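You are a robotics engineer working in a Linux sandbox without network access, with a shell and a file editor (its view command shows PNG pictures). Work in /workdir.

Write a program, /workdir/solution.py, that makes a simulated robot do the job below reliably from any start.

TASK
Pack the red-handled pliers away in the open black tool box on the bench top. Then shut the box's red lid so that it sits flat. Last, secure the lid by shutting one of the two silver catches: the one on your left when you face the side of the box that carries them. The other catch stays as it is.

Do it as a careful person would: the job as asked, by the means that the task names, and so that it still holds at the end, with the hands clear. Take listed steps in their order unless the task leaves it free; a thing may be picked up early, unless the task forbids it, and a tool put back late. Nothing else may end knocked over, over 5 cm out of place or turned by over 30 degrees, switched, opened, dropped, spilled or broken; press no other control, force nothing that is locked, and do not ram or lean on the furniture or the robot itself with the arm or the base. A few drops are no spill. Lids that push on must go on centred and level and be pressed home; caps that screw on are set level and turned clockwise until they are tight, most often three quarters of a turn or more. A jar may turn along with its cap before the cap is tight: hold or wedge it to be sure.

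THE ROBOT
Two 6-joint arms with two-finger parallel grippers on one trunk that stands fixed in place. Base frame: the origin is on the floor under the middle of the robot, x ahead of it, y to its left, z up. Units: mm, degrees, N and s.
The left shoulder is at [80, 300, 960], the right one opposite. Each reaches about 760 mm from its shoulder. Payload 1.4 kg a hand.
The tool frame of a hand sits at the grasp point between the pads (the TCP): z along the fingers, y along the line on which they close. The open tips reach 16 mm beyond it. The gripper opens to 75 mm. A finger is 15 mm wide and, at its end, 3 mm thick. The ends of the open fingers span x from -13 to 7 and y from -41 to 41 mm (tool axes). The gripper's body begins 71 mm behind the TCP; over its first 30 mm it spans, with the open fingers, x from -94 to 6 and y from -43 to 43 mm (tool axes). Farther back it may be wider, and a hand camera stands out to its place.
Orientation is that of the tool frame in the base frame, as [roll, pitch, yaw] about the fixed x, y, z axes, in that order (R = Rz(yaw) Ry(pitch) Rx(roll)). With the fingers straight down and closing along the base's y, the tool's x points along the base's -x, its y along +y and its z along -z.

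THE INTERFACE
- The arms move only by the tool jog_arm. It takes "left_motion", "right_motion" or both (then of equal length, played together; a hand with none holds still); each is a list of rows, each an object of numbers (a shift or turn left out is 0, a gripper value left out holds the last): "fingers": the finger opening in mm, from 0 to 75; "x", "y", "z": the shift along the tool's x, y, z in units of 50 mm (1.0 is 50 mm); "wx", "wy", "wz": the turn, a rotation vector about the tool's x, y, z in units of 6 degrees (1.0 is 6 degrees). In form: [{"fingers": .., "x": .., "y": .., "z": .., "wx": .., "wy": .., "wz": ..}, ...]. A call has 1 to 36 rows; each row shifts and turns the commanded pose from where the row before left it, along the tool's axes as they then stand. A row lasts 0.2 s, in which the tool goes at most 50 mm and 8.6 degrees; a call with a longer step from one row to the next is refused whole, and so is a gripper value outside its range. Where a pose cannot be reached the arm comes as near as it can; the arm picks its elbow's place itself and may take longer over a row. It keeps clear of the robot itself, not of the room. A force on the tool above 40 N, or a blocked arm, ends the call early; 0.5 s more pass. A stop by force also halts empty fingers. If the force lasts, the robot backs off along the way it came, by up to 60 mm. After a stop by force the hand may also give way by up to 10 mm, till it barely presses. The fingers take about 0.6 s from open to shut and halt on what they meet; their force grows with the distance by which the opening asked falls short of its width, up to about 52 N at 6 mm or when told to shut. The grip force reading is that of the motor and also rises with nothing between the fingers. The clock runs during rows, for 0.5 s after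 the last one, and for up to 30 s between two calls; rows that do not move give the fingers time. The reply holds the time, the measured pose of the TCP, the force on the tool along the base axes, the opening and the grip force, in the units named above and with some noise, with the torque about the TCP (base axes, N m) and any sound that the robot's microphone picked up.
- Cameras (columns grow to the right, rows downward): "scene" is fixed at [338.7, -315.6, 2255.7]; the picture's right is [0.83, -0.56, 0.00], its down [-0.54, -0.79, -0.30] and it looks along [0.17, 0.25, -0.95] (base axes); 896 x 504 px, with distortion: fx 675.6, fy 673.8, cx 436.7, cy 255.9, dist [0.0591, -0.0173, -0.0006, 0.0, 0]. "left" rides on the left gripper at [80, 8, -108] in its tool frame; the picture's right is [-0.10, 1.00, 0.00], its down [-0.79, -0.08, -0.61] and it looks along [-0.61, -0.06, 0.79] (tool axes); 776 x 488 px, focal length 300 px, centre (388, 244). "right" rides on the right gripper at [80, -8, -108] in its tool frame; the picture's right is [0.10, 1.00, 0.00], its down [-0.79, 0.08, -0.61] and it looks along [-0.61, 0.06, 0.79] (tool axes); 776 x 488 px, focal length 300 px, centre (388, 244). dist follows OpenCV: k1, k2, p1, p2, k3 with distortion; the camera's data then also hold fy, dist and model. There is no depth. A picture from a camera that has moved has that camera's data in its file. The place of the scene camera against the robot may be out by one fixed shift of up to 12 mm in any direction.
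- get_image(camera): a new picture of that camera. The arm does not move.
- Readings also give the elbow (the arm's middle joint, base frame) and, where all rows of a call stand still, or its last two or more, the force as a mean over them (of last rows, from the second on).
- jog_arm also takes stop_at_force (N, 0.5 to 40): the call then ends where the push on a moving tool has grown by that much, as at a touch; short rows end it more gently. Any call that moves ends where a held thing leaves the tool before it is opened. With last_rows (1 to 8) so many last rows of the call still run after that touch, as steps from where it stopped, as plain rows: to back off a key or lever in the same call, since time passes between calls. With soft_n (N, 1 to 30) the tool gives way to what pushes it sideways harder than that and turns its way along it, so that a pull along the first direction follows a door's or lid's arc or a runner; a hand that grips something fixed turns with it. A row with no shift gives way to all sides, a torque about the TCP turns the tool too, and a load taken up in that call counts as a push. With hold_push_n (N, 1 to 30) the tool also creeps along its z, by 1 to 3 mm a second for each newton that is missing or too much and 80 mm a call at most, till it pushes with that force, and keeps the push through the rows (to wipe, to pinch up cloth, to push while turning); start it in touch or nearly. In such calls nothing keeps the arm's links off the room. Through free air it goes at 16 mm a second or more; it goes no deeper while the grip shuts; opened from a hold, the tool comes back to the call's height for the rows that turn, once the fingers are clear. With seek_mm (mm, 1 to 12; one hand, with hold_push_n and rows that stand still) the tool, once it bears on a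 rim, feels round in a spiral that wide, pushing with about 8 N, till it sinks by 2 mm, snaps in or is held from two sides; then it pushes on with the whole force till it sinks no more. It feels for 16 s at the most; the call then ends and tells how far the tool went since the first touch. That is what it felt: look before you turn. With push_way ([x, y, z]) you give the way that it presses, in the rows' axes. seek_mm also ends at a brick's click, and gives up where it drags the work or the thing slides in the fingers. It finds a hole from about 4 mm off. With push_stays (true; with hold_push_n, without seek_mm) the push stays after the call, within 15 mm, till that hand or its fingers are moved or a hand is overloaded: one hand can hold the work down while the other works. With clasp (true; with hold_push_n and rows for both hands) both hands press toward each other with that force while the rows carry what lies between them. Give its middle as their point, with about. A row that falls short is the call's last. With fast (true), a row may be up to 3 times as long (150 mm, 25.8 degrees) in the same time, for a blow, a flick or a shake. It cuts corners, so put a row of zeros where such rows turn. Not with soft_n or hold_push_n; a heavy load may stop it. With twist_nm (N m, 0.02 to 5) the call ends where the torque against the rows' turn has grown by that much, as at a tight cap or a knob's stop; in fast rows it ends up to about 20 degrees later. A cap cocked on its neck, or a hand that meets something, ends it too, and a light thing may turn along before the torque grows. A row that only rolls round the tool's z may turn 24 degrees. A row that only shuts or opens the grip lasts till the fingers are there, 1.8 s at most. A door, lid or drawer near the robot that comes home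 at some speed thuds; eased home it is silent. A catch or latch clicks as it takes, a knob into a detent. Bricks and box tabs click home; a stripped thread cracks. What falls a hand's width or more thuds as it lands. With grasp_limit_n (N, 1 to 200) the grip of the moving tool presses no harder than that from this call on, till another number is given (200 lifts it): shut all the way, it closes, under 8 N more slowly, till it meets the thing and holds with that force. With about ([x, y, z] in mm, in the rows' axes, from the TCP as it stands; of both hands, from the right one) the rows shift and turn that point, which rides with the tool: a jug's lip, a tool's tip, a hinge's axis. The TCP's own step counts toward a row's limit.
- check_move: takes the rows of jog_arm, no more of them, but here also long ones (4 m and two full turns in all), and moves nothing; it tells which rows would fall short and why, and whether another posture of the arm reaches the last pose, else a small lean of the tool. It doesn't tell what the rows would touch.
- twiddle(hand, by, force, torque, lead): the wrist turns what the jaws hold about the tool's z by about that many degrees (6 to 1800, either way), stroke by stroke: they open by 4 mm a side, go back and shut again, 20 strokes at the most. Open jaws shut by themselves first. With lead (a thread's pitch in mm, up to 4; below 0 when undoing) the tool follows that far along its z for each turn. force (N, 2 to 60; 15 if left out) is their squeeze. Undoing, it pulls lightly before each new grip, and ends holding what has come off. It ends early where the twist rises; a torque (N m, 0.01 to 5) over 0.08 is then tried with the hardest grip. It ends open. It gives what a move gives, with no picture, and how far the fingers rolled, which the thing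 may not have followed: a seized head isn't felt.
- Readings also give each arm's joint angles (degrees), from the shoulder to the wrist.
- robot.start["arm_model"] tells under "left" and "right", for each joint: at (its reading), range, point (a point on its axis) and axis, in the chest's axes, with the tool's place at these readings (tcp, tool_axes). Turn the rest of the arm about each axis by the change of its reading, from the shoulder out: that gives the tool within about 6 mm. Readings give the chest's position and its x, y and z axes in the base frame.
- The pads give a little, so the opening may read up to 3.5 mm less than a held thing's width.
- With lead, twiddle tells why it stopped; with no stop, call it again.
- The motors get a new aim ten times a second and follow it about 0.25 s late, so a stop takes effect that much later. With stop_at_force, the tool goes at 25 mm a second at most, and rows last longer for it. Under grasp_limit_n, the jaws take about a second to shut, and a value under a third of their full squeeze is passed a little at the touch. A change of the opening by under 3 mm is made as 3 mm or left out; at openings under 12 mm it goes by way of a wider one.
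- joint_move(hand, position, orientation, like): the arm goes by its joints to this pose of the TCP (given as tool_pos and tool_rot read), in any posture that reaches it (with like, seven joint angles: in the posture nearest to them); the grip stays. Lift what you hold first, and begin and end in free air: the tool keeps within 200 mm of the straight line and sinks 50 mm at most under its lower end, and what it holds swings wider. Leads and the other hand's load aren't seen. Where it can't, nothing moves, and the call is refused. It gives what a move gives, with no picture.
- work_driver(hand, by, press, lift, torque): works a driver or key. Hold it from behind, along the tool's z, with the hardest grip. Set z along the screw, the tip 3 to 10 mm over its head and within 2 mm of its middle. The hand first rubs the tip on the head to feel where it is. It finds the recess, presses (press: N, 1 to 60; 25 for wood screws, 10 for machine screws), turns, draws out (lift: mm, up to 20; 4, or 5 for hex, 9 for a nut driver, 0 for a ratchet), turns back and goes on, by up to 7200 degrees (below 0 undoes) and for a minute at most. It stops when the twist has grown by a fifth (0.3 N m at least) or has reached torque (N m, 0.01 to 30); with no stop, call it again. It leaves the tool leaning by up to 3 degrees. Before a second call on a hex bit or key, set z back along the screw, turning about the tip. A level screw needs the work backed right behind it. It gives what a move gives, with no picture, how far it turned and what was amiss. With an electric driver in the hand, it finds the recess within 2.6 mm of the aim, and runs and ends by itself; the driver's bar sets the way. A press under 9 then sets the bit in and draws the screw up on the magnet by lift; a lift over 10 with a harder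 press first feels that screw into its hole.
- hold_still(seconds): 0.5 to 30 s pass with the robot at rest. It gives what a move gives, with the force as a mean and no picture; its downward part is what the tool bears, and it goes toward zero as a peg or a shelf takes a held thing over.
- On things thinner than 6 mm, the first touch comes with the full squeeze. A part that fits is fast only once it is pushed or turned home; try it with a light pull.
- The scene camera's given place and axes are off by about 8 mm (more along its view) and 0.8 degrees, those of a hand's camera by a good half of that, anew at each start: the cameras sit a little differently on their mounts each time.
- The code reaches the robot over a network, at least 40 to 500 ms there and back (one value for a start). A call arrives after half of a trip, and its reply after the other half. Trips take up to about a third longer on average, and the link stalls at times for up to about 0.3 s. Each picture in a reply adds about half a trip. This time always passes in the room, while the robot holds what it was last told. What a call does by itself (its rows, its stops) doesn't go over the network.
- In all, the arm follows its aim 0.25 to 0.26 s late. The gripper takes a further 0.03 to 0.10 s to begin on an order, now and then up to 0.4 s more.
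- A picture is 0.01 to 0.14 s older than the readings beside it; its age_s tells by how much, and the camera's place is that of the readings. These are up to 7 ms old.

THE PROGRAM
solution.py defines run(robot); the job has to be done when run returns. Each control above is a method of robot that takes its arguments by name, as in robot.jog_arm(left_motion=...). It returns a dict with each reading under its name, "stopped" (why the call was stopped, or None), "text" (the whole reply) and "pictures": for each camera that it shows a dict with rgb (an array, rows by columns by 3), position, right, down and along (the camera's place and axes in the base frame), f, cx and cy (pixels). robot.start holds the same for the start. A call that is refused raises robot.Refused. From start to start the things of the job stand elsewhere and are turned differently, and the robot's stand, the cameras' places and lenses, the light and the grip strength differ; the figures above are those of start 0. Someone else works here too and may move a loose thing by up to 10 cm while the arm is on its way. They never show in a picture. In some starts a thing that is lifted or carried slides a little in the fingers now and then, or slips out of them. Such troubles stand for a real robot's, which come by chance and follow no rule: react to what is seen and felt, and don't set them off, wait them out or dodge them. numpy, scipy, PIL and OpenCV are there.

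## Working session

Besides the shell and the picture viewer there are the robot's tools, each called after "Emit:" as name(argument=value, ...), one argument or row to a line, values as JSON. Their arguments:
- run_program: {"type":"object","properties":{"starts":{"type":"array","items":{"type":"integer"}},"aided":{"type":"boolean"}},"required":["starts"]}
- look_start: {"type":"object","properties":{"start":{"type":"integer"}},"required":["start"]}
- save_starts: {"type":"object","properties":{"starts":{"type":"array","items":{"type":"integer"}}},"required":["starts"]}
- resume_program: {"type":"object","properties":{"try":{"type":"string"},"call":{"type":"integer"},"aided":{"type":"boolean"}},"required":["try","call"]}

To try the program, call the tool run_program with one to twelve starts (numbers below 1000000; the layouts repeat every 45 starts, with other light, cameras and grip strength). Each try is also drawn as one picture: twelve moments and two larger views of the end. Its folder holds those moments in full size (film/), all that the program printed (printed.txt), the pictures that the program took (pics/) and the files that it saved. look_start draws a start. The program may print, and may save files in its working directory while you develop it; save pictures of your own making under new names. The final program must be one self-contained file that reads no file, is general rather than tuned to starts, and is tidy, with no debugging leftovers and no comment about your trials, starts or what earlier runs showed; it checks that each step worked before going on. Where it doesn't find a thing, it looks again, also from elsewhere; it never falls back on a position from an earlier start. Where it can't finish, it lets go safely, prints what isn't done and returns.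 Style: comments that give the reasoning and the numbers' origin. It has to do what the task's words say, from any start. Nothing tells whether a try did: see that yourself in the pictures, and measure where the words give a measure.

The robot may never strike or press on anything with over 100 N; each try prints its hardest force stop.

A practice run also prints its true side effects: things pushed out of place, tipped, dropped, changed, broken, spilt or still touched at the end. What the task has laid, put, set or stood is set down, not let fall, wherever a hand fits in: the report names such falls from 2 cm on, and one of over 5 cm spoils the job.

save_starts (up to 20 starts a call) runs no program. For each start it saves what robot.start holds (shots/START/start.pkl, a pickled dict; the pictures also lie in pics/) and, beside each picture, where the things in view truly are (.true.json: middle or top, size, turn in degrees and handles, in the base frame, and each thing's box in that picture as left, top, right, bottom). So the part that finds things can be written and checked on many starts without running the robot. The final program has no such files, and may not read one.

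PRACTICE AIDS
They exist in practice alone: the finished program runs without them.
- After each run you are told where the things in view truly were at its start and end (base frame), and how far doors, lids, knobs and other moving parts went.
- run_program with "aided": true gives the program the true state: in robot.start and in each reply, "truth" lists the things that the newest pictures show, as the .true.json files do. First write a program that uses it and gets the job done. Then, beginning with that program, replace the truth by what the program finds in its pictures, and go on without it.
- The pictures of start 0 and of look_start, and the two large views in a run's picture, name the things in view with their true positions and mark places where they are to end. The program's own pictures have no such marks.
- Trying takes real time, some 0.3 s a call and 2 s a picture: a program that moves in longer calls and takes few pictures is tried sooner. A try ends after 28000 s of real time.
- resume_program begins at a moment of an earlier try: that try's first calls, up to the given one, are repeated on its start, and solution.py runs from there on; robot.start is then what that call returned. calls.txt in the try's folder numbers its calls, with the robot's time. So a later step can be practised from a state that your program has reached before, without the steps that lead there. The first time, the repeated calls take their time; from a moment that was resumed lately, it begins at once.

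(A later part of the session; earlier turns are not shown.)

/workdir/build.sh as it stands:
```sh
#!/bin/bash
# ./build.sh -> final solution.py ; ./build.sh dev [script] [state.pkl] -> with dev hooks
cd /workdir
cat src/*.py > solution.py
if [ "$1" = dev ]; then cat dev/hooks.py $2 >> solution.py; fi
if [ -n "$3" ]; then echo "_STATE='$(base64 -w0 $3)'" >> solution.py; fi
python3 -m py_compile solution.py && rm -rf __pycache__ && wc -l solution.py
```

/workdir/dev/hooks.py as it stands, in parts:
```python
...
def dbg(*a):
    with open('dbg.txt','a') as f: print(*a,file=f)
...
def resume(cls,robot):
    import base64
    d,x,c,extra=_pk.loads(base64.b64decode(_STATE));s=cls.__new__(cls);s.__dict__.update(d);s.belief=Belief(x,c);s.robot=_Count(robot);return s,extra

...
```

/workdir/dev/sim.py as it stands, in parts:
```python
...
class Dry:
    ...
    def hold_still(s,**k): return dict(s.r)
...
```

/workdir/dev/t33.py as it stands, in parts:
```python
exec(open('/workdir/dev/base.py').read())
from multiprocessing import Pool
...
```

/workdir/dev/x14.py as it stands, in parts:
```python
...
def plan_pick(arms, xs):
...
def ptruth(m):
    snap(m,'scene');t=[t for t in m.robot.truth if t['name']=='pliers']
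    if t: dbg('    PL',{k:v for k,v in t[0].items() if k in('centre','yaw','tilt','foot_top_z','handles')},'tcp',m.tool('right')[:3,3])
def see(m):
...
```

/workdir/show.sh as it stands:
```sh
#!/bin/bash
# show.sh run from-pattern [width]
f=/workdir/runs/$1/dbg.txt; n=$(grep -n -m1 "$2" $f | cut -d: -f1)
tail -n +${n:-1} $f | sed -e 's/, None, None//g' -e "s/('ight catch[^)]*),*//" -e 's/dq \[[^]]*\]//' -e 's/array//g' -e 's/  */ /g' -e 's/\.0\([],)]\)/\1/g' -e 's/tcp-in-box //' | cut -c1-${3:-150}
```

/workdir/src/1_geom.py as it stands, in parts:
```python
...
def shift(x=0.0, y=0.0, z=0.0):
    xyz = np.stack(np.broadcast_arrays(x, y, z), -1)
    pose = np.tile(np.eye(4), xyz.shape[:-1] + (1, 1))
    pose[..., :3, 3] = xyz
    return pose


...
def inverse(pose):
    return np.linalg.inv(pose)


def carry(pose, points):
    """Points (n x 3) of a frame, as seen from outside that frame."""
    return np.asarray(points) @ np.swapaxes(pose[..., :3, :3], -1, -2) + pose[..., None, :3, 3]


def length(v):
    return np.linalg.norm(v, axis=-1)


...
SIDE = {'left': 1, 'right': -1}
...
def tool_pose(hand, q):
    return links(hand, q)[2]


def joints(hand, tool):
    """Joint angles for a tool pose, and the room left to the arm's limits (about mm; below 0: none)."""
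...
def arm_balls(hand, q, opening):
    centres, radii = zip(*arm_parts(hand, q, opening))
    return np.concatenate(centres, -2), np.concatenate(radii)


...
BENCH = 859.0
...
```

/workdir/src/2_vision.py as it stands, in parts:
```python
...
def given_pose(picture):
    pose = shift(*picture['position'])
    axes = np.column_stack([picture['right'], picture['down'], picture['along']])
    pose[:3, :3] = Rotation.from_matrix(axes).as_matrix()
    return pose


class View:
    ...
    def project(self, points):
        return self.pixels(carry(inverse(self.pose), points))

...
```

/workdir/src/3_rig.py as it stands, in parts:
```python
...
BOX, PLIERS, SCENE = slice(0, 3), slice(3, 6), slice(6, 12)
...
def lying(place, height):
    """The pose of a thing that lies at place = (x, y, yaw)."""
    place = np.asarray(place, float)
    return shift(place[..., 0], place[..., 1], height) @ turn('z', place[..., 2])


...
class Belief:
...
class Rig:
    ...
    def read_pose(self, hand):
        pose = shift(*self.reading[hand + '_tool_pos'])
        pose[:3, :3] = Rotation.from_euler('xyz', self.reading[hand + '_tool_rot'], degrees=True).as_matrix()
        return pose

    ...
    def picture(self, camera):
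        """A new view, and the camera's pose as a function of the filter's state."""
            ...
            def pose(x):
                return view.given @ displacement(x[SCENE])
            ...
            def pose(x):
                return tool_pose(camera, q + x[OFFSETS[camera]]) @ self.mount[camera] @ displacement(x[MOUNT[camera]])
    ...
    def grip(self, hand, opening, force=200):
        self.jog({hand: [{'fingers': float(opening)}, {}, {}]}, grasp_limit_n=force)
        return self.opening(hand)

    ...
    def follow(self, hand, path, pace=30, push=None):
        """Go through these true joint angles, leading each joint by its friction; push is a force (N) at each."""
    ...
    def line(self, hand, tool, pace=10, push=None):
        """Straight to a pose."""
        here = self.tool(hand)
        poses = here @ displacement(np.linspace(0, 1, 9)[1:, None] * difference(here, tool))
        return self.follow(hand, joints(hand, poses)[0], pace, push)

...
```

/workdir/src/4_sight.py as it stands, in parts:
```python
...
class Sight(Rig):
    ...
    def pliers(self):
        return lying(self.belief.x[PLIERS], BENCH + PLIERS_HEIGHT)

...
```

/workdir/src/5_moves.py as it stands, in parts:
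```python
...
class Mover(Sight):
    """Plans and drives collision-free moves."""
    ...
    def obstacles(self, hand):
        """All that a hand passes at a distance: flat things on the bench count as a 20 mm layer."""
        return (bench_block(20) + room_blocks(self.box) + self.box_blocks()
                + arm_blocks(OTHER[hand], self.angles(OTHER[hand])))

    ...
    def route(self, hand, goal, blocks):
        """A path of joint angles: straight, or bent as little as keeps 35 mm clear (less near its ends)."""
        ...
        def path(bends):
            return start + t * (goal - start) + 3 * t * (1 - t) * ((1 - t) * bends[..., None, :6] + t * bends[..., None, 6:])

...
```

View /tmp/m.png

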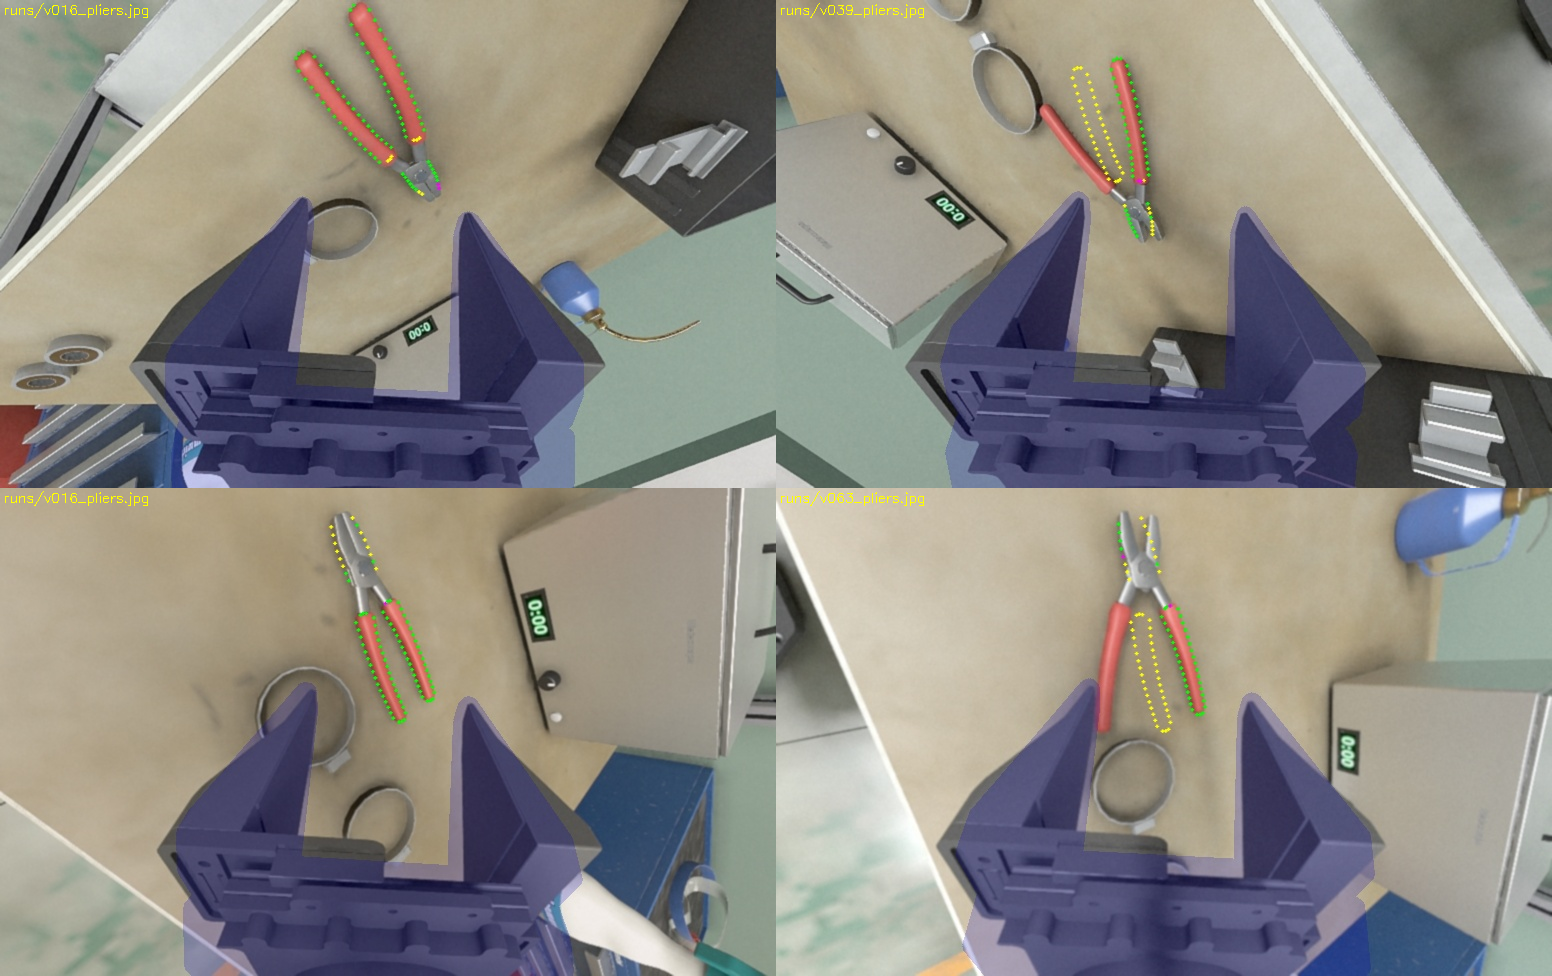

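```bash
cd /workdir; ./show.sh 031_start5 KEPT 210 | grep -E "PICK|PL|grip|STOP|push" | sed -e "s/'foot_top_z'/z/; s/'handles'.*tcp/tcp/; s/'centre': //" | cut -c1-130; for s in 19 8 24 17; do echo == $s; ./show.sh 031_start$s KEPT 210 | grep -E "DRAG|PL|STOP|push|settle" | sed -e "s/'foot_top_z.*tcp/tcp/; s/'centre': //" | cut -c1-130; done; python3 - <<'E'
import json
print({tuple(t['size']) for s in range(30) for t in json.load(open(f'/workdir/shots/{s}/pics/000_scene.true.json'))['things'] if t['name']=='pliers'})
E
```

```text
PICK -50 25 0 [-49. 25.]
 #18 grip right (75,) {} -> 75.0 0.0
 #23 t=49 r to [ 573.5 -261.7 878.2] err [-0.2 -0.2 -0.2] F [-4.9, 0, 2.1] w 75.0 ('push', [0, 0, -2])
 #25 grip right (0,) {} -> 54.2 60.1
 PL {[605, -219, 868], 'yaw': 60, 'tilt': 1, z: [858, 877], tcp [ 571. -261.3 877.6]
 PL {[614, -227, 946], 'yaw': 60, 'tilt': 3, z: [936, 957], tcp [ 577.7 -271.8 955.8]
 #31 ['right'] STOP/TEXT None ['right hand out of reach, approached as far as the arm can: row 5 (row 5: joint 4 at its end (1 is 
 PL {[614, -232, 968], 'yaw': 60, 'tilt': 5, z: [956, 981], tcp [ 577.5 -274.1 976.1]
 #34 grip right (75,) {} -> 75.0 0.1
 PL {[607, -215, 868], 'yaw': 60, 'tilt': 1, z: [858, 877], tcp [ 560.6 -282.5 942. ]
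PICK -20 25 0 [-20.9 25. ]
 #40 grip right (75,) {} -> 75.0 0.0
 #46 t=86 r to [ 591.6 -234.2 878. ] err [-0.2 -0.2 -0.2] F [3.5, -0.2, 4.9] w 75.0 ('push', [0, 0, -2])
 #48 grip right (0,) {} -> 52.7 60.0
 PL {[608, -216, 868], 'yaw': 61, 'tilt': 1, z: [859, 877], tcp [ 589.8 -234.3 877.6]
 PL {[592, -223, 935], 'yaw': 62, 'tilt': 0, z: [927, 943], tcp [ 573.5 -243.4 946.2]
 PL {[593, -226, 943], 'yaw': 61, 'tilt': 0, z: [935, 951], tcp [ 573.7 -244.3 953.4]
 #57 grip right (75,) {} -> 74.7 0.1
 PL {[602, -219, 868], 'yaw': 60, 'tilt': 1, z: [858, 877], tcp [ 571.9 -259.4 930.2]
PICK 5 25 0 [ 4.2 26.5]
 #63 grip right (np.float64(71.9090909090909),) {} -> 71.9 0.1
 #72 t=131 r to [ 603.5 -211.5 878.1] err [-0.3 -0.8 0. ] F [6.8, -0.6, 4.1] w 71.9 ('push', [0, 0, -2])
 #74 grip right (0,) {} -> 47.1 60.3
 PL {[604, -221, 868], 'yaw': 59, 'tilt': 1, z: [858, 877], tcp [ 601.8 -211.5 877.6]
 PL {[578, -229, 933], 'yaw': 60, 'tilt': 1, z: [925, 942], tcp [ 576.1 -221. 944.1]
 #79 ['right'] STOP/TEXT stopped in row 5 (right hand): the held thing left the tool; the commanded pose is now the measured one [
 PL {[577, -188, 868], 'yaw': 46, 'tilt': 1, z: [858, 877], tcp [ 576.5 -221.8 948.5]
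 #83 grip right (np.float64(71.9090909090909),) {} -> 71.9 0.0
 PL {[559, -177, 868], 'yaw': 52, 'tilt': 1, z: [858, 877], tcp [ 582.9 -238.8 927.7]
PICK 45 20 0 [44.1 43.4]
 #89 grip right (np.float64(50),) {} -> 49.9 0.0
 #95 t=172 r to [ 583.2 -139.1 876.5] err [ 0.5 0.6 -0.4] F [-2.1, -0.8, 2.1] w 49.9 ('push', [0, 0, -2])
 #97 grip right (0,) {} -> 22.9 60.4
 PL {[558, -177, 868], 'yaw': 53, 'tilt': 1, z: [858, 877], tcp [ 580.9 -136.7 875.6]
 PL {[547, -188, 929], 'yaw': 54, 'tilt': 2, z: [919, 939], tcp [ 569.2 -148.6 937. ]
 PL {[549, -189, 934], 'yaw': 53, 'tilt': 2, z: [923, 945], tcp [ 570.7 -147.6 944.4]
 #106 grip right (np.float64(50),) {} -> 49.6 0.0
 PL {[554, -183, 868], 'yaw': 51, 'tilt': 1, z: [858, 877], tcp [ 552.6 -173. 916.1]
PICK 65 20 0 [64. 43.1]
 #112 grip right (np.float64(50),) {} -> 49.6 0.0
 #119 t=211 r to [ 590.5 -128.8 876.4] err [ 0. -0.4 -0.6] F [-3.9, -0.5, 1.9] w 49.6 ('push', [0, 0, -2])
 #121 grip right (0,) {} -> 23.9 59.9
 PL {[554, -184, 868], 'yaw': 50, 'tilt': 1, z: [858, 877], tcp [ 589.4 -128.7 875.7]
 PL {[542, -191, 932], 'yaw': 51, 'tilt': 1, z: [922, 942], tcp [ 577.5 -137.8 939.7]
 PL {[543, -194, 940], 'yaw': 51, 'tilt': 0, z: [932, 949], tcp [ 577.2 -137.9 948.1]
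 #130 grip right (np.float64(50),) {} -> 49.9 0.0
 PL {[548, -187, 868], 'yaw': 50, 'tilt': 1, z: [858, 877], tcp [ 560.6 -164.1 919. ]
== 19
DRAG [-0. 52.4 34.1] 19.071070297022096 [ 733.4 -158.4 877. ]
 #24 settle 4x err [-0.7 -0.2 -0.2]
 #26 t=54 r to [ 725.4 -159.8 884. ] err [-2.8 -2.2 -9.2] F [-4, -0.5, 1.5] w 0.0 ('push', [0, 0, -2])
 PL {[759, -186, 868], 'yaw': 123, 'tilt': 2, tcp [ 722.6 -162. 874.7]
 #29 t=57 r to [ 675.9 -170.5 883.7] err [ 2.1 -1.3 -8.9] F [7.9, 0.8, 0] w 0.0 ('push', [0, 0, -2])
 PL {[720, -187, 868], 'yaw': 135, 'tilt': 2, tcp [ 678. -171.7 874.8]
 PL {[720, -187, 868], 'yaw': 135, 'tilt': 1, tcp [ 670.9 -170.7 923.8]
DRAG [ 0.1 43.7 -0.2] 20.618020151792837 [ 690.2 -163.8 877. ]
 #45 settle 4x err [-0.5 0.6 -1. ]
 #47 t=90 r to [ 684. -165.6 890.6] err [ -9.5 -3.9 -14.4] F [-6.9, -1.1, 1.3] w 0.0 ('push', [0, 0, -5])
 PL {[717, -184, 868], 'yaw': 143, 'tilt': 2, tcp [ 674.6 -169.5 876.2]
 #50 t=93 r to [ 633.9 -176. 885. ] err [ 0.7 -0.1 -10.1] F [6.6, 2.1, 3.1] w 0.0 ('push', [0, 0, -5])
 PL {[681, -178, 868], 'yaw': 159, 'tilt': 2, tcp [ 634.5 -176.2 874.8]
 PL {[681, -178, 868], 'yaw': 160, 'tilt': 1, tcp [ 628.2 -176.6 929.6]
== 8
DRAG [ -0. 55.3 -34.5] 18.775575605878046 [ 756.6 -232.7 877. ]
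 #22 settle 2x err [-1.1 -0.9 1. ]
 #24 t=49 r to [ 748.4 -233.4 888.6] err [-3.6 -0.8 -9.8] F [-0.7, -0.6, 2.2] w 0.0 ('push', [0, 0, -2])
 PL {[748, -181, 868], 'yaw': -82, 'tilt': 2, tcp [ 744.8 -234.2 878.8]
 #27 t=52 r to [ 697.8 -238.4 883.3] err [-0.7 -1.6 -7.2] F [8.7, 1, 0.9] w 0.0 ('push', [0, 0, -2])
 PL {[747, -181, 868], 'yaw': -94, 'tilt': 1, tcp [ 697.1 -239.9 876. ]
 PL {[747, -181, 868], 'yaw': -94, 'tilt': 1, tcp [ 692.4 -239.8 928. ]
DRAG [ 0.1 52.6 -23.8] 19.25832552504346 [ 742.8 -231.7 877. ]
 #39 settle 0x err [-0.4 -0.3 -0.2]
 #41 t=79 r to [ 733.5 -232.9 881.9] err [-2.2 -0.7 -7.3] F [-5.5, -0.9, 3.5] w 0.0 ('push', [0, 0, -5])
 PL {[747, -181, 868], 'yaw': -94, 'tilt': 1, tcp [ 731.3 -233.6 874.6]
 #44 t=82 r to [ 684.3 -237.5 883.7] err [ 2.3 -0.4 -8.8] F [7.2, 1.1, 2.1] w 0.0 ('push', [0, 0, -5])
 PL {[747, -180, 868], 'yaw': -94, 'tilt': 1, tcp [ 686.6 -238. 874.9]
 PL {[747, -180, 868], 'yaw': -94, 'tilt': 1, tcp [ 678.7 -239. 925.4]
== 24
DRAG [ -0. 51.6 -20.1] 19.434328428890264 [ 733.2 -404.9 877. ]
 #21 settle 1x err [ 0.5 -1. 0.8]
 #23 t=56 r to [ 725.3 -403. 885.6] err [-3. 2.8 -7.7] F [-11.6, 0.8, 0.4] w 0.0 ('push', [0, 0, -2])
 PL {[737, -441, 868], 'yaw': 87, 'tilt': 1, tcp [ 722.3 -400.2 877.9]
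 #26 t=59 r to [ 675.3 -395.9 883.8] err [ -2.2 1.2 -10.1] F [2.3, -0.3, -0.9] w 0.0 ('push', [0, 0, -2])
 PL {[737, -441, 868], 'yaw': 87, 'tilt': 1, tcp [ 673.1 -394.7 873.7]
 PL {[737, -441, 868], 'yaw': 87, 'tilt': 1, tcp [ 670.3 -396.2 932.7]
DRAG [ -0.1 51.3 -17. ] 19.522202289292057 [ 731.5 -403.5 877. ]
 #38 settle 0x err [1. 1.1 0.3]
 #40 t=85 r to [ 722.1 -402.5 880.4] err [-4.7 0.8 -7. ] F [-1.2, 0.2, 4] w 0.0 ('push', [0, 0, -5])
 PL {[737, -441, 868], 'yaw': 88, 'tilt': 1, tcp [ 717.4 -401.7 873.3]
 #43 t=88 r to [ 673.6 -394.6 883.9] err [ 2.8 1.2 -10.5] F [7.8, -1.6, 1.8] w 0.0 ('push', [0, 0, -5])
 PL {[737, -441, 868], 'yaw': 88, 'tilt': 1, tcp [ 676.4 -393.4 873.4]
 PL {[737, -441, 868], 'yaw': 88, 'tilt': 1, tcp [ 667.7 -394.8 924.9]
== 17
DRAG [ -0. 56.2 -36.7] 18.647426525703402 [ 757.9 -208.4 877. ]
 #29 settle 3x err [-0.4 1.1 0.7]
 #31 t=84 r to [ 751.5 -209.8 881.9] err [-0.1 0.6 -3.1] F [5, 0.5, 2.7] w 0.0 ('push', [0, 0, -2])
 PL {[745, -240, 868], 'yaw': 46, 'tilt': 1, tcp [ 751.4 -209.2 878.8]
 #34 t=88 r to [ 699.2 -216.1 883.1] err [3.3 0.7 2.2] F [9.1, 1.6, 2.1] w 0.0 ('push', [0, 0, -2])
 PL {[738, -240, 868], 'yaw': 56, 'tilt': 1, tcp [ 702.5 -215.4 885.4]
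 PL {[738, -240, 868], 'yaw': 56, 'tilt': 1, tcp [ 693.8 -216.3 929.1]
DRAG [ 0. 52.7 -24. ] 19.25164449417349 [ 740.5 -209.8 877. ]
 #50 settle 4x err [1.4 1. 0.8]
 #52 t=129 r to [ 734. -211.2 887.1] err [-3.6 -0.9 -7.5] F [-4.9, -0.2, 3.4] w 0.0 ('push', [0, 0, -5])
 PL {[738, -239, 868], 'yaw': 56, 'tilt': 2, tcp [ 730.4 -212.1 879.6]
 #55 t=133 r to [ 682.2 -217.5 883.7] err [ 4.1 1.2 -4.5] F [11.5, 1.7, 3.7] w 0.0 ('push', [0, 0, -5])
 PL {[734, -242, 868], 'yaw': 98, 'tilt': 2, tcp [ 686.4 -216.3 879.1]
 PL {[734, -242, 868], 'yaw': 99, 'tilt': 1, tcp [ 677.9 -218.6 927.3]
{(173.0, 40.0, 16.0)}
```

```bash
cd /workdir; ls runs/031_start24/*snap_right* runs/031_start8/*snap_right* runs/031_start19/*snap_right* | tr '\n' ' '; python3 - <<'E'
import cv2,glob,numpy as np
rows=[]
for s in (24,8,19,17):
    fs=sorted(glob.glob(f'/workdir/runs/031_start{s}/*snap_right.jpg'))
    rows.append(np.hstack([cv2.resize(cv2.imread(f)[100:300,240:540],None,fx=1.3,fy=1.3) for f in (fs[1],fs[2],fs[4],fs[5])]))
cv2.imwrite('/tmp/m.png',np.vstack(rows))
E
```

```text
runs/031_start19/v017_snap_right.jpg runs/031_start19/v028_snap_right.jpg runs/031_start19/v031_snap_right.jpg runs/031_start19/v038_snap_right.jpg runs/031_start19/v049_snap_right.jpg runs/031_start19/v052_snap_right.jpg runs/031_start19/v059_snap_right.jpg runs/031_start24/v017_snap_right.jpg runs/031_start24/v025_snap_right.jpg runs/031_start24/v028_snap_right.jpg runs/031_start24/v035_snap_right.jpg runs/031_start24/v042_snap_right.jpg runs/031_start24/v045_snap_right.jpg runs/031_start24/v052_snap_right.jpg runs/031_start8/v017_snap_right.jpg runs/031_start8/v026_snap_right.jpg runs/031_start8/v029_snap_right.jpg runs/031_start8/v036_snap_right.jpg runs/031_start8/v043_snap_right.jpg runs/031_start8/v046_snap_right.jpg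 runs/031_start8/v053_snap_right.jpg 
```

View /tmp/m.png

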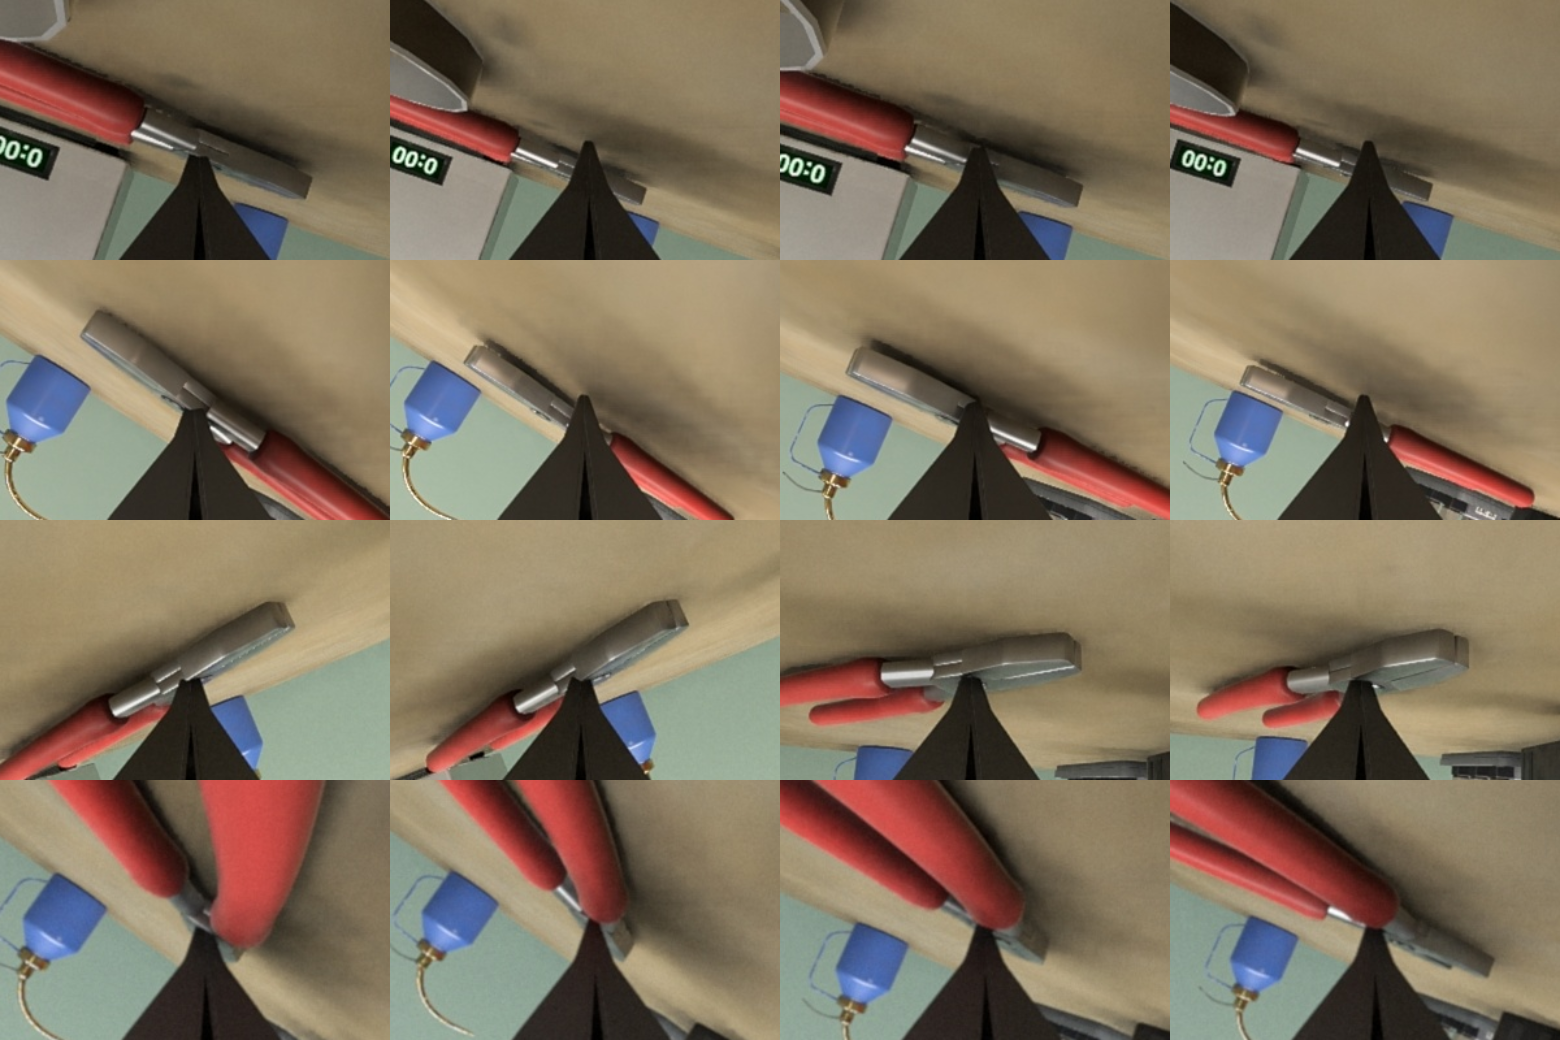

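```bash
cd /workdir
ls runs/031_start24/pics | head -30 | tr '\n' ' '; cat runs/031_start24/pics/$(ls runs/031_start24/pics | grep json | sed -n 9p) | head -c 700; echo; head -22 runs/031_start24/calls.txt | cut -c1-100; ls runs/031_start*/state*
```

```text
000_left.json 000_left.png 000_right.json 000_right.png 000_scene.json 000_scene.png 001_scene.json 001_scene.png 005_scene.json 005_scene.png 009_right.json 009_right.png 011_right.json 011_right.png 014_right.json 014_right.png 018_scene.json 018_scene.png 021_right.json 021_right.png 022_right.json 022_right.png 031_scene.json 031_scene.png 032_right.json 032_right.png 034_scene.json 034_scene.png 035_right.json 035_right.png {"position": [335.9, -134.1, 2087.4], "right": [-0.0135, -0.9999, 0.0], "down": [-0.9759, 0.0132, -0.2178], "along": [0.2178, -0.0029, -0.976], "f": 675.6, "cx": 436.7, "cy": 255.9, "fy": 673.8, "dist": [0.0591, -0.0173, -0.0006, 0.0, 0], "model": "radial", "age_s": 0.111}
1 0.1 s get_image
2 5.0 s jog_arm
3 7.2 s jog_arm
4 7.3 s get_image
5 9.0 s jog_arm
6 13.1 s jog_arm
7 13.3 s get_image
8 16.5 s jog_arm
9 16.6 s get_image
10 23.4 s jog_arm
11 23.6 s get_image
12 27.2 s jog_arm
13 32.0 s jog_arm
14 32.1 s get_image
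15 38.0 s jog_arm
16 38.2 s get_image
17 39.1 s get_image
18 41.5 s jog_arm
19 47.8 s jog_arm
20 49.9 s jog_arm
21 51.5 s jog_arm
22 53.6 s jog_arm
runs/031_start16/state_17.pkl
runs/031_start17/state_23.pkl
runs/031_start19/state_17.pkl
runs/031_start24/state_17.pkl
runs/031_start5/state_17.pkl
runs/031_start8/state_17.pkl
```

```bash
cd /workdir; cat >> dev/base.py <<'E'
def load_pic(path):
    p=json.load(open(path[:-4]+'.json'));p['rgb']=cv2.imread(path)[...,::-1].copy();return p
class Replay:
    def __init__(s): s.pic=None
    def get_image(s,camera): return dict(pictures={camera:s.pic})
def load_state(run):
    f=sorted(glob.glob(f'/workdir/runs/{run}/state_*.pkl'))[0];d,x,c,extra=pickle.load(open(f,'rb'))
    m=Mover.__new__(Mover);m.__dict__.update(d);m.belief=Belief(x,c);m.robot=Replay();return m
def load_view(m,path,opening=None):
    cam=path[:-4].split('_')[-1];m.robot.pic=p=load_pic(path)
    if cam in SIDE:
        T=given_pose(p)@inverse(m.mount[cam]);m.reading[cam+'_tool_pos']=T[:3,3];m.reading[cam+'_tool_rot']=Rotation.from_matrix(T[:3,:3]).as_euler('xyz',degrees=True)
        if opening is not None: m.reading[cam+'_width']=opening
    return m.picture(cam)
E
cat > dev/t34.py <<'E'
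exec(open('/workdir/dev/base.py').read())
ims=[]
for s,k in ((24,None),(19,None),(8,None),(17,None),(5,None),(17,-1)):
    run=f'031_start{s}';m=load_state(run);fs=sorted(glob.glob(f'/workdir/runs/{run}/pics/*right.png'))
    f=fs[k] if k else [f for f in fs if np.allclose(given_pose(load_pic(f))[:3,3],(m.read_pose('right')@m.mount['right'])[:3,3],atol=1)][0]
    v=load_view(m,f);P=m.pliers
    if k: P=lying((728,-245,107),867)
    X,Y=np.meshgrid(np.arange(-100,100,1/3.8),np.arange(42,-42,-1/3.8))
    u=v.project(carry(P,np.c_[X.ravel(),Y.ravel(),0*X.ravel()])).reshape(X.shape+(2,)).astype(np.float32)
    im=cv2.remap(load_pic(f)['rgb'][...,::-1].copy(),u[...,0],u[...,1],cv2.INTER_CUBIC)
    for x in range(-100,100,20): cv2.line(im,(int((x+100)*3.8),0),(int((x+100)*3.8),12),(255,0,0),1);cv2.putText(im,str(x),(int((x+100)*3.8)+2,22),0,.4,(255,0,0))
    for x in range(-100,100,10):
        for y in range(-40,41,10): cv2.circle(im,(int((x+100)*3.8),int((42-y)*3.8)),1,(255,0,0),-1)
    print(s,f,inverse(P)@v.pose[:,3]);ims.append(im)
cv2.imwrite('/tmp/m.png',np.vstack([np.hstack(ims[i:i+2]) for i in (0,2,4)]))
E
python3 dev/t34.py
```

```text
Traceback (most recent call last):
  File "/workdir/dev/t34.py", line 5, in <module>
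    f=fs[k] if k else [f for f in fs if np.allclose(given_pose(load_pic(f))[:3,3],(m.read_pose('right')@m.mount['right'])[:3,3],atol=1)][0]
                      ~~~~~~~~~~~~~~~~~~~~~~~~~~~~~~~~~~~~~~~~~~~~~~~~~~~~~~~~~~~~~~~~~~~~~~~~~~~~~~~~~~~~~~~~~~~~~~~~~~~~~~~~~~~~~~~~~~^^^
IndexError: list index out of range
```

View /tmp/m.png

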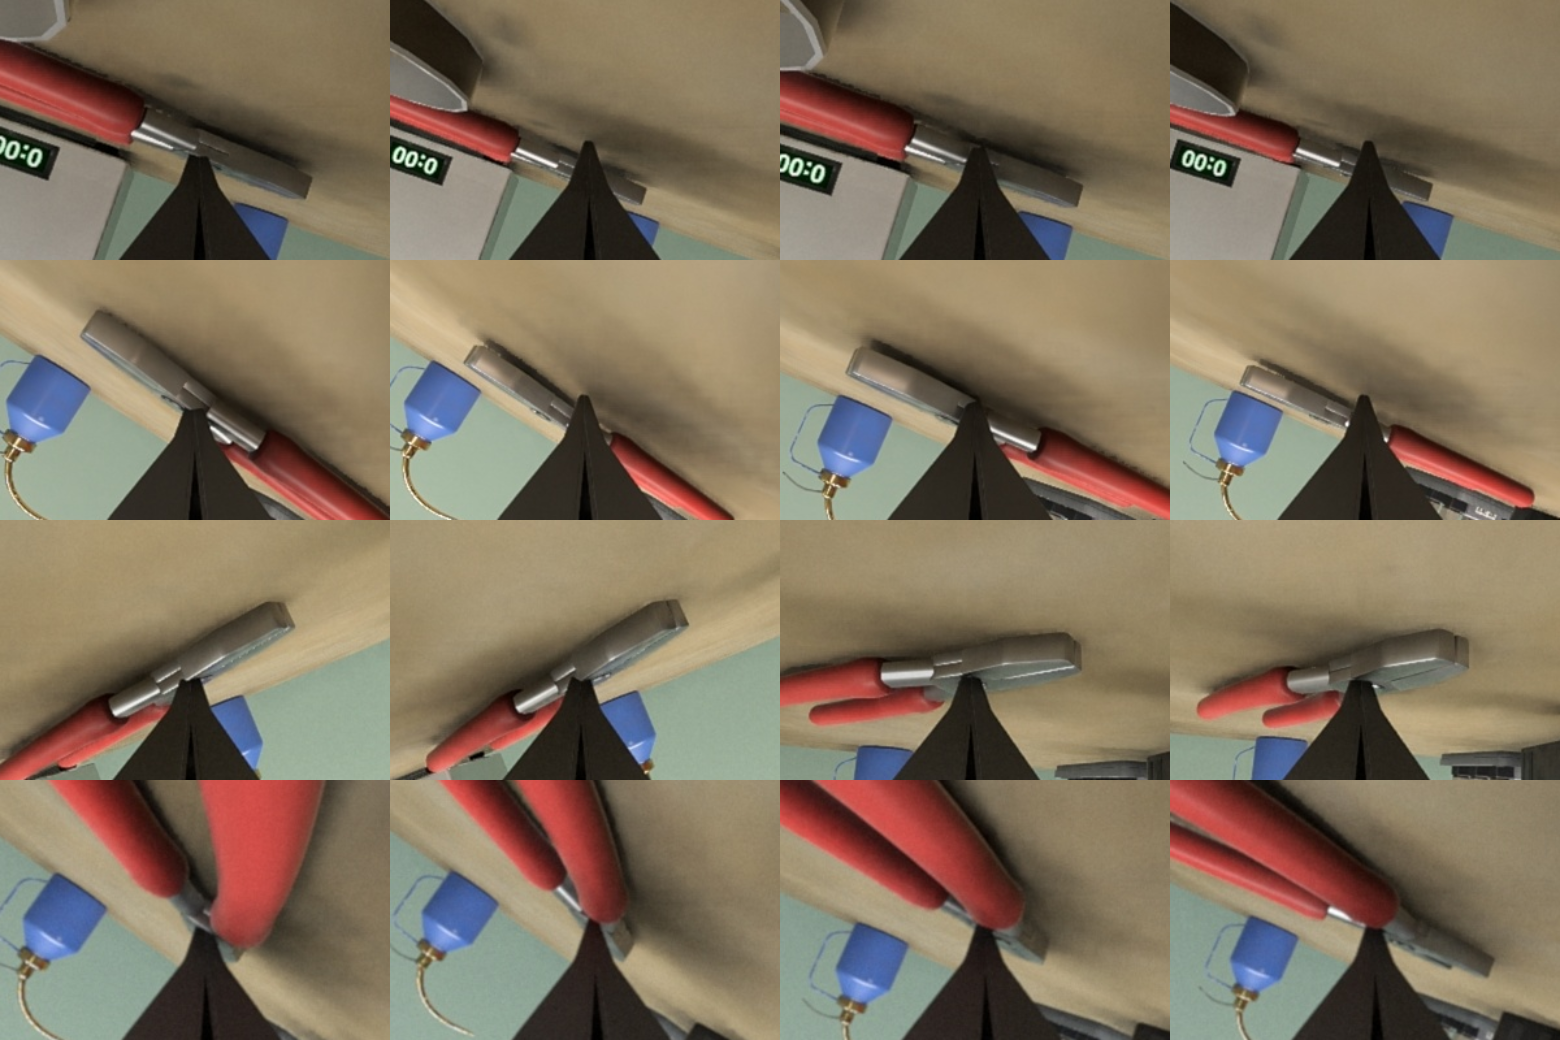

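```bash
cd /workdir; python3 - <<'E'
s=open('dev/t34.py').read()
s=s.replace("[f for f in fs if np.allclose(given_pose(load_pic(f))[:3,3],(m.read_pose('right')@m.mount['right'])[:3,3],atol=1)][0]","min(fs[1:],key=lambda f:length(given_pose(load_pic(f))[:3,3]-(m.read_pose('right')@m.mount['right'])[:3,3]))")
open('dev/t34.py','w').write(s)
E
python3 dev/t34.py
```

```text
24 /workdir/runs/031_start24/pics/021_right.png [ 28.  154.2 229.2   1. ]
19 /workdir/runs/031_start19/pics/021_right.png [ 93.  148.5 206.6   1. ]
8 /workdir/runs/031_start8/pics/021_right.png [  13.2 -185.7  225.9    1. ]
17 /workdir/runs/031_start17/pics/032_right.png [-120.   124.1  239.1    1. ]
5 /workdir/runs/031_start5/pics/020_right.png [-88.3  98.  222.1   1. ]
17 /workdir/runs/031_start17/pics/082_right.png [ 25.2 147.6 233.5   1. ]
```

View /tmp/m.png

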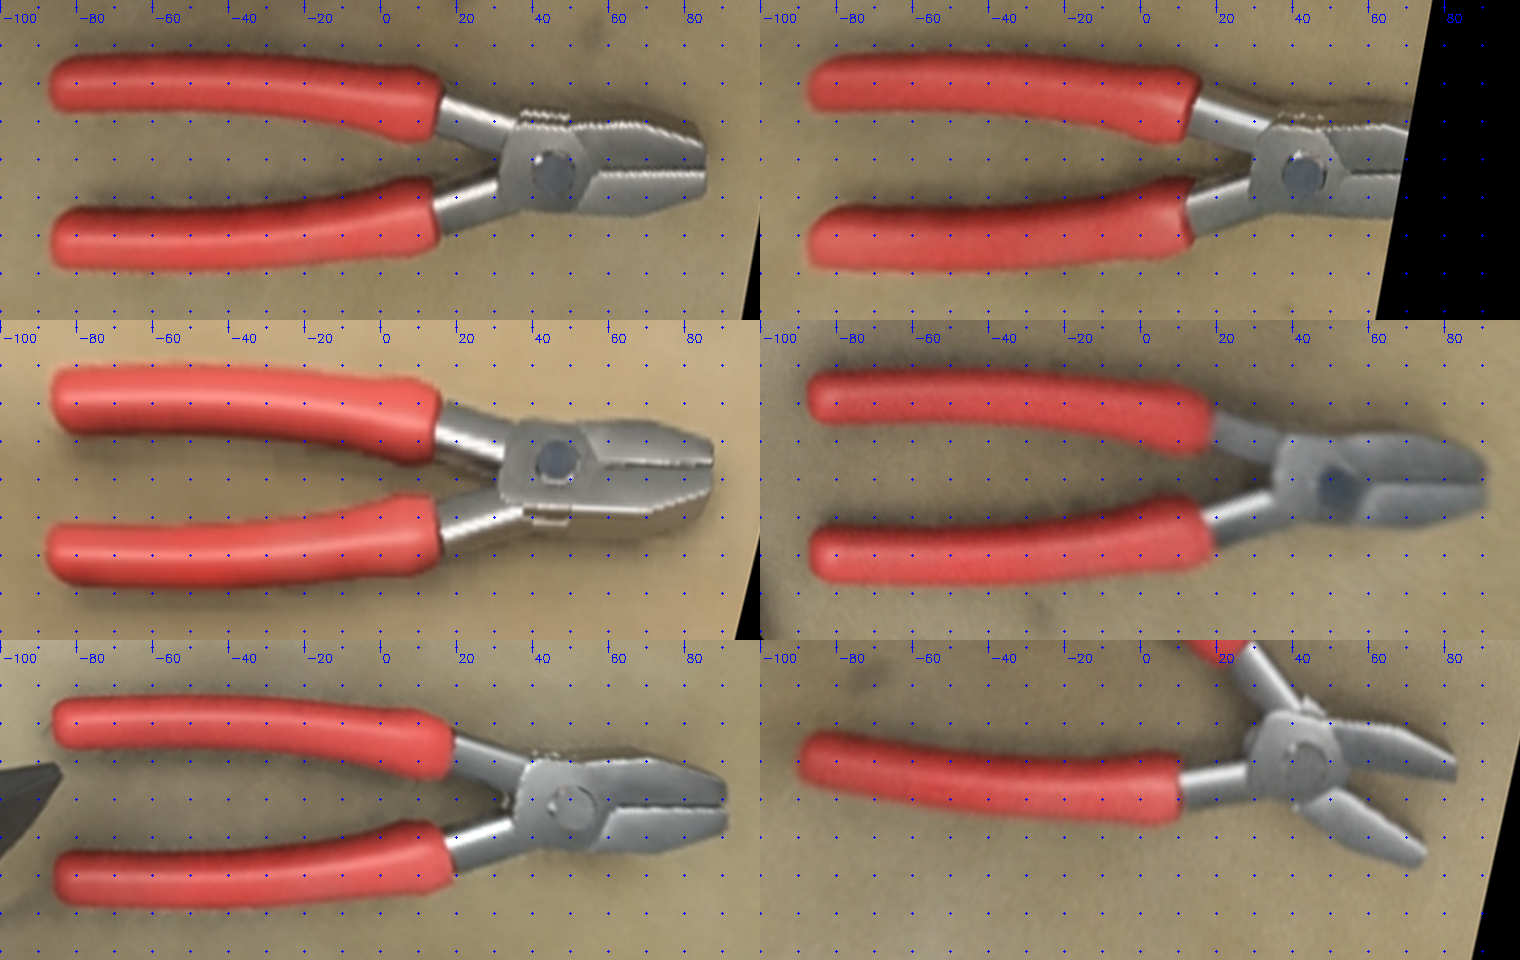

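```bash
cd /workdir; cat > dev/t35.py <<'E'
exec(open('/workdir/dev/base.py').read())
ims=[]
X,Y=np.meshgrid(np.arange(470,860,1.),np.arange(-220,-560,-1.))
for s,cam,k in ((16,'scene',18),(16,'scene',34),(16,'scene',-1),(16,'right',21),(24,'scene',18),(24,'right',21),(17,'scene',20),(17,'right',32),(5,'scene',17),(5,'right',20),(8,'right',21),(19,'right',21)):
    run=f'031_start{s}';m=load_state(run);fs=sorted(glob.glob(f'/workdir/runs/{run}/pics/*{cam}.png'))
    f=fs[-1] if k<0 else min(fs,key=lambda f:abs(int(f.split('/')[-1][:3])-k))
    v=load_view(m,f)
    u=v.project(np.c_[X.ravel(),Y.ravel(),0*X.ravel()+BENCH+6]).reshape(X.shape+(2,)).astype(np.float32)
    im=cv2.remap(load_pic(f)['rgb'][...,::-1].copy(),u[...,0],u[...,1],cv2.INTER_CUBIC)
    cv2.putText(im,f'{s} {f[-13:]}',(4,14),0,.5,(255,0,0));ims.append(im)
cv2.imwrite('/tmp/m.png',np.vstack([np.hstack(ims[i:i+4]) for i in (0,4,8)]))
E
python3 dev/t35.py && echo ok
```

```text
ok
```

View /tmp/m.png

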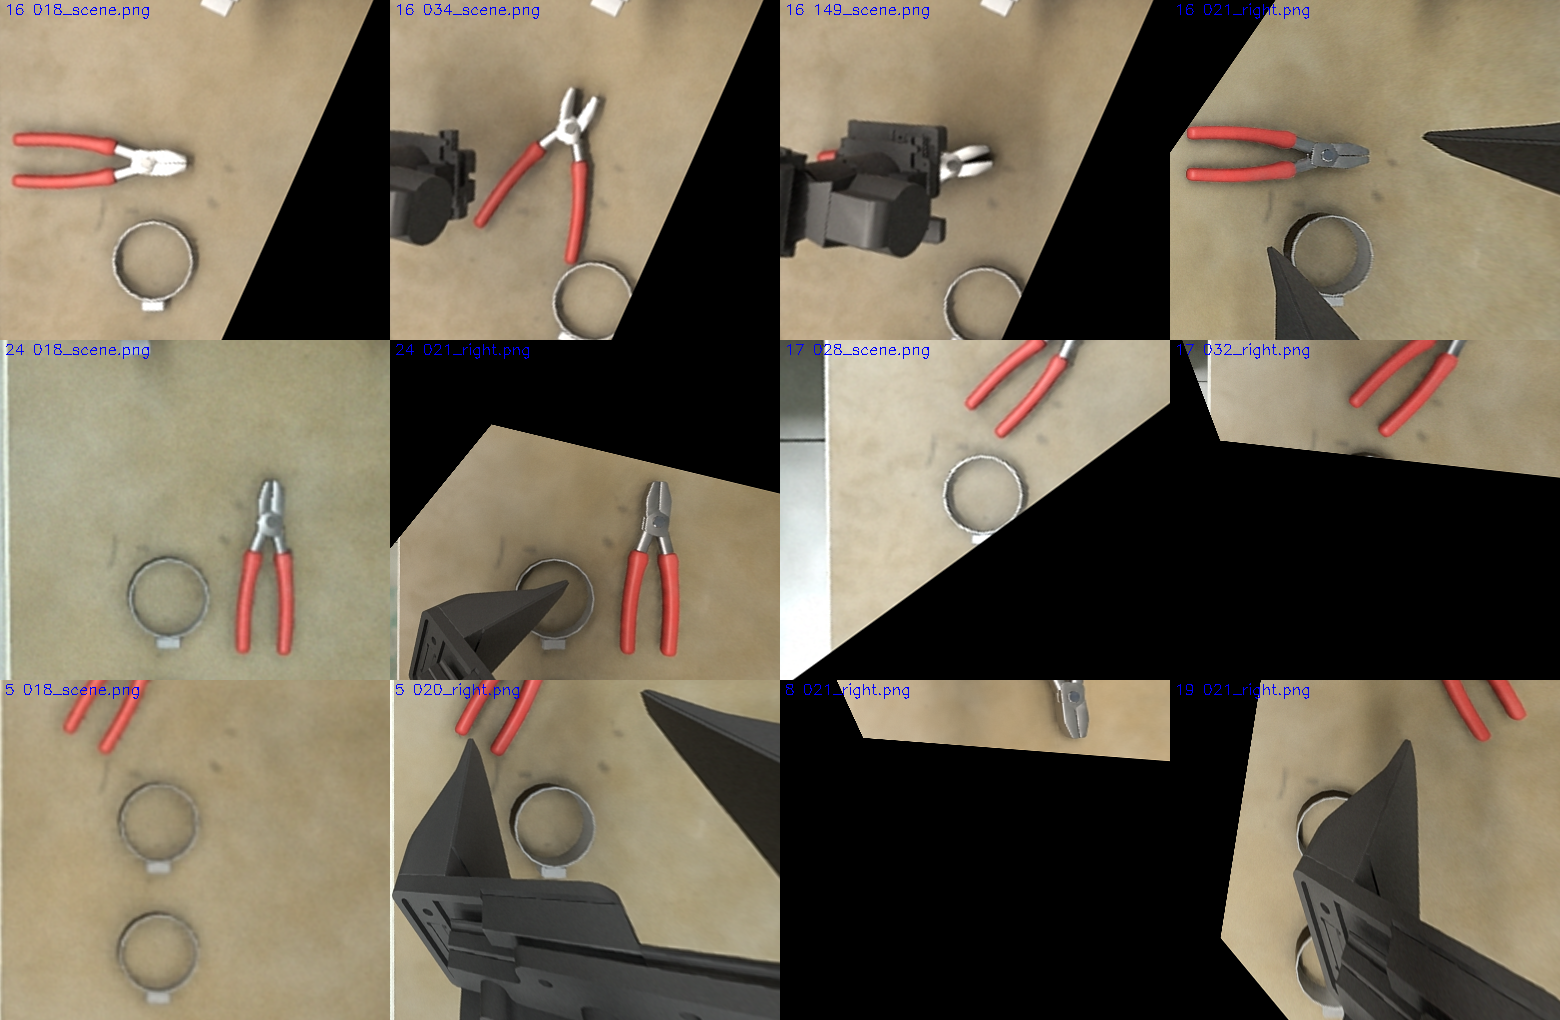

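```bash
cd /workdir; sed -n '1,/^def see/p' dev/x14.py | head -n -1 > dev/x15.py; cat >> dev/x15.py <<'E'
def run(robot):
    m,_=resume(Mover,robot)
    v,g,h,p=plan_pick(m,-50);T=m.pliers@g@shift(z=-60);m.grip('right',75)
    path=m.route('right',joints('right',T)[0],m.obstacles('right'))
    dbg(np.c_[path,tool_pose('right',path)[:,:3,3],arm_balls('right',path,75)[0][...,2].min(-1)][::2])
    ptruth(m)
    for i in range(1,21,2):
        m.follow('right',path[i:i+2],35);ptruth(m)
    for i in range(3): m.robot.hold_still(seconds=1);ptruth(m)
E
./build.sh dev dev/x15.py runs/031_start16/state_17.pkl
```

```text
1273 solution.py
```

Emit:
resume_program(
  try="031_start16",
  call=17,
  aided=true,
)

```text
start 16: the program ran to its end; ended at 63 s after 28 calls; force stops 0; side effects: none; picture: runs/032_start16/film.png
truly, at the start (base frame, mm): pliers middle [578.0, -380.0, 868.0], turned -1.0 degrees; tool box top [675.0, -14.0, 863.0], turned -26.0 degrees; tool box lid middle [753.0, 143.0, 1078.0], turned to 105.0 degrees (shut 0.0, open 105.0); tool box left catch middle [511.0, -92.0, 939.0], turned to 90.0 degrees (shut 0.0, open 90.0); rubber mallet middle [600.0, 450.0, 889.0], turned -80.0 degrees; greasy bearing middle [550.0, -750.0, 866.0], turned 0.0 degrees; oily hose clamp middle [630.0, -606.0, 866.0], turned 0.0 degrees; oily hose clamp middle [630.0, -476.0, 866.0], turned 0.0 degrees; greasy bearing middle [550.0, -810.0, 866.0], turned 0.0 degrees; steel angle bracket middle [810.0, 360.0, 885.0], turned -70.0 degrees; tool box middle [675.0, -14.0, 921.0], turned -26.0 degrees
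truly, at the end (base frame, mm): pliers middle [658.0, -386.0, 868.0], turned 81.0 degrees; tool box top [675.0, -14.0, 863.0], turned -26.0 degrees; tool box lid middle [753.0, 143.0, 1078.0], turned to 105.0 degrees (shut 0.0, open 105.0); tool box left catch middle [511.0, -92.0, 939.0], turned to 90.0 degrees (shut 0.0, open 90.0); oily hose clamp middle [676.0, -516.0, 866.0], turned -33.0 degrees; tool box right catch middle [712.0, -192.0, 939.0], turned to 90.0 degrees (shut 0.0, open 90.0); oily hose clamp middle [630.0, -606.0, 866.0], turned 0.0 degrees; rubber mallet middle [600.0, 450.0, 889.0], turned -80.0 degrees; greasy bearing middle [550.0, -750.0, 866.0], turned 0.0 degrees; tool box middle [675.0, -14.0, 921.0], turned -26.0 degrees; greasy bearing middle [550.0, -810.0, 866.0], turned 0.0 degrees
truly, parts that move: tool box lid turns from 0 (shut) to 105 (open) degrees: 105 at the start, 105 to 105 on the way, 105 at the end; tool box left catch turns from 0 (shut) to 90 (open) degrees: 90 at the start, 90 to 90 on the way, 90 at the end; tool box right catch turns from 0 (shut) to 90 (open) degrees: 90 at the start, 90 to 90 on the way, 90 at the end; ultrasonic bath timer knob turns from 0 (shut) to 270 (open) degrees: 0 at the start, 0 to 0 on the way, 0 at the end
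```

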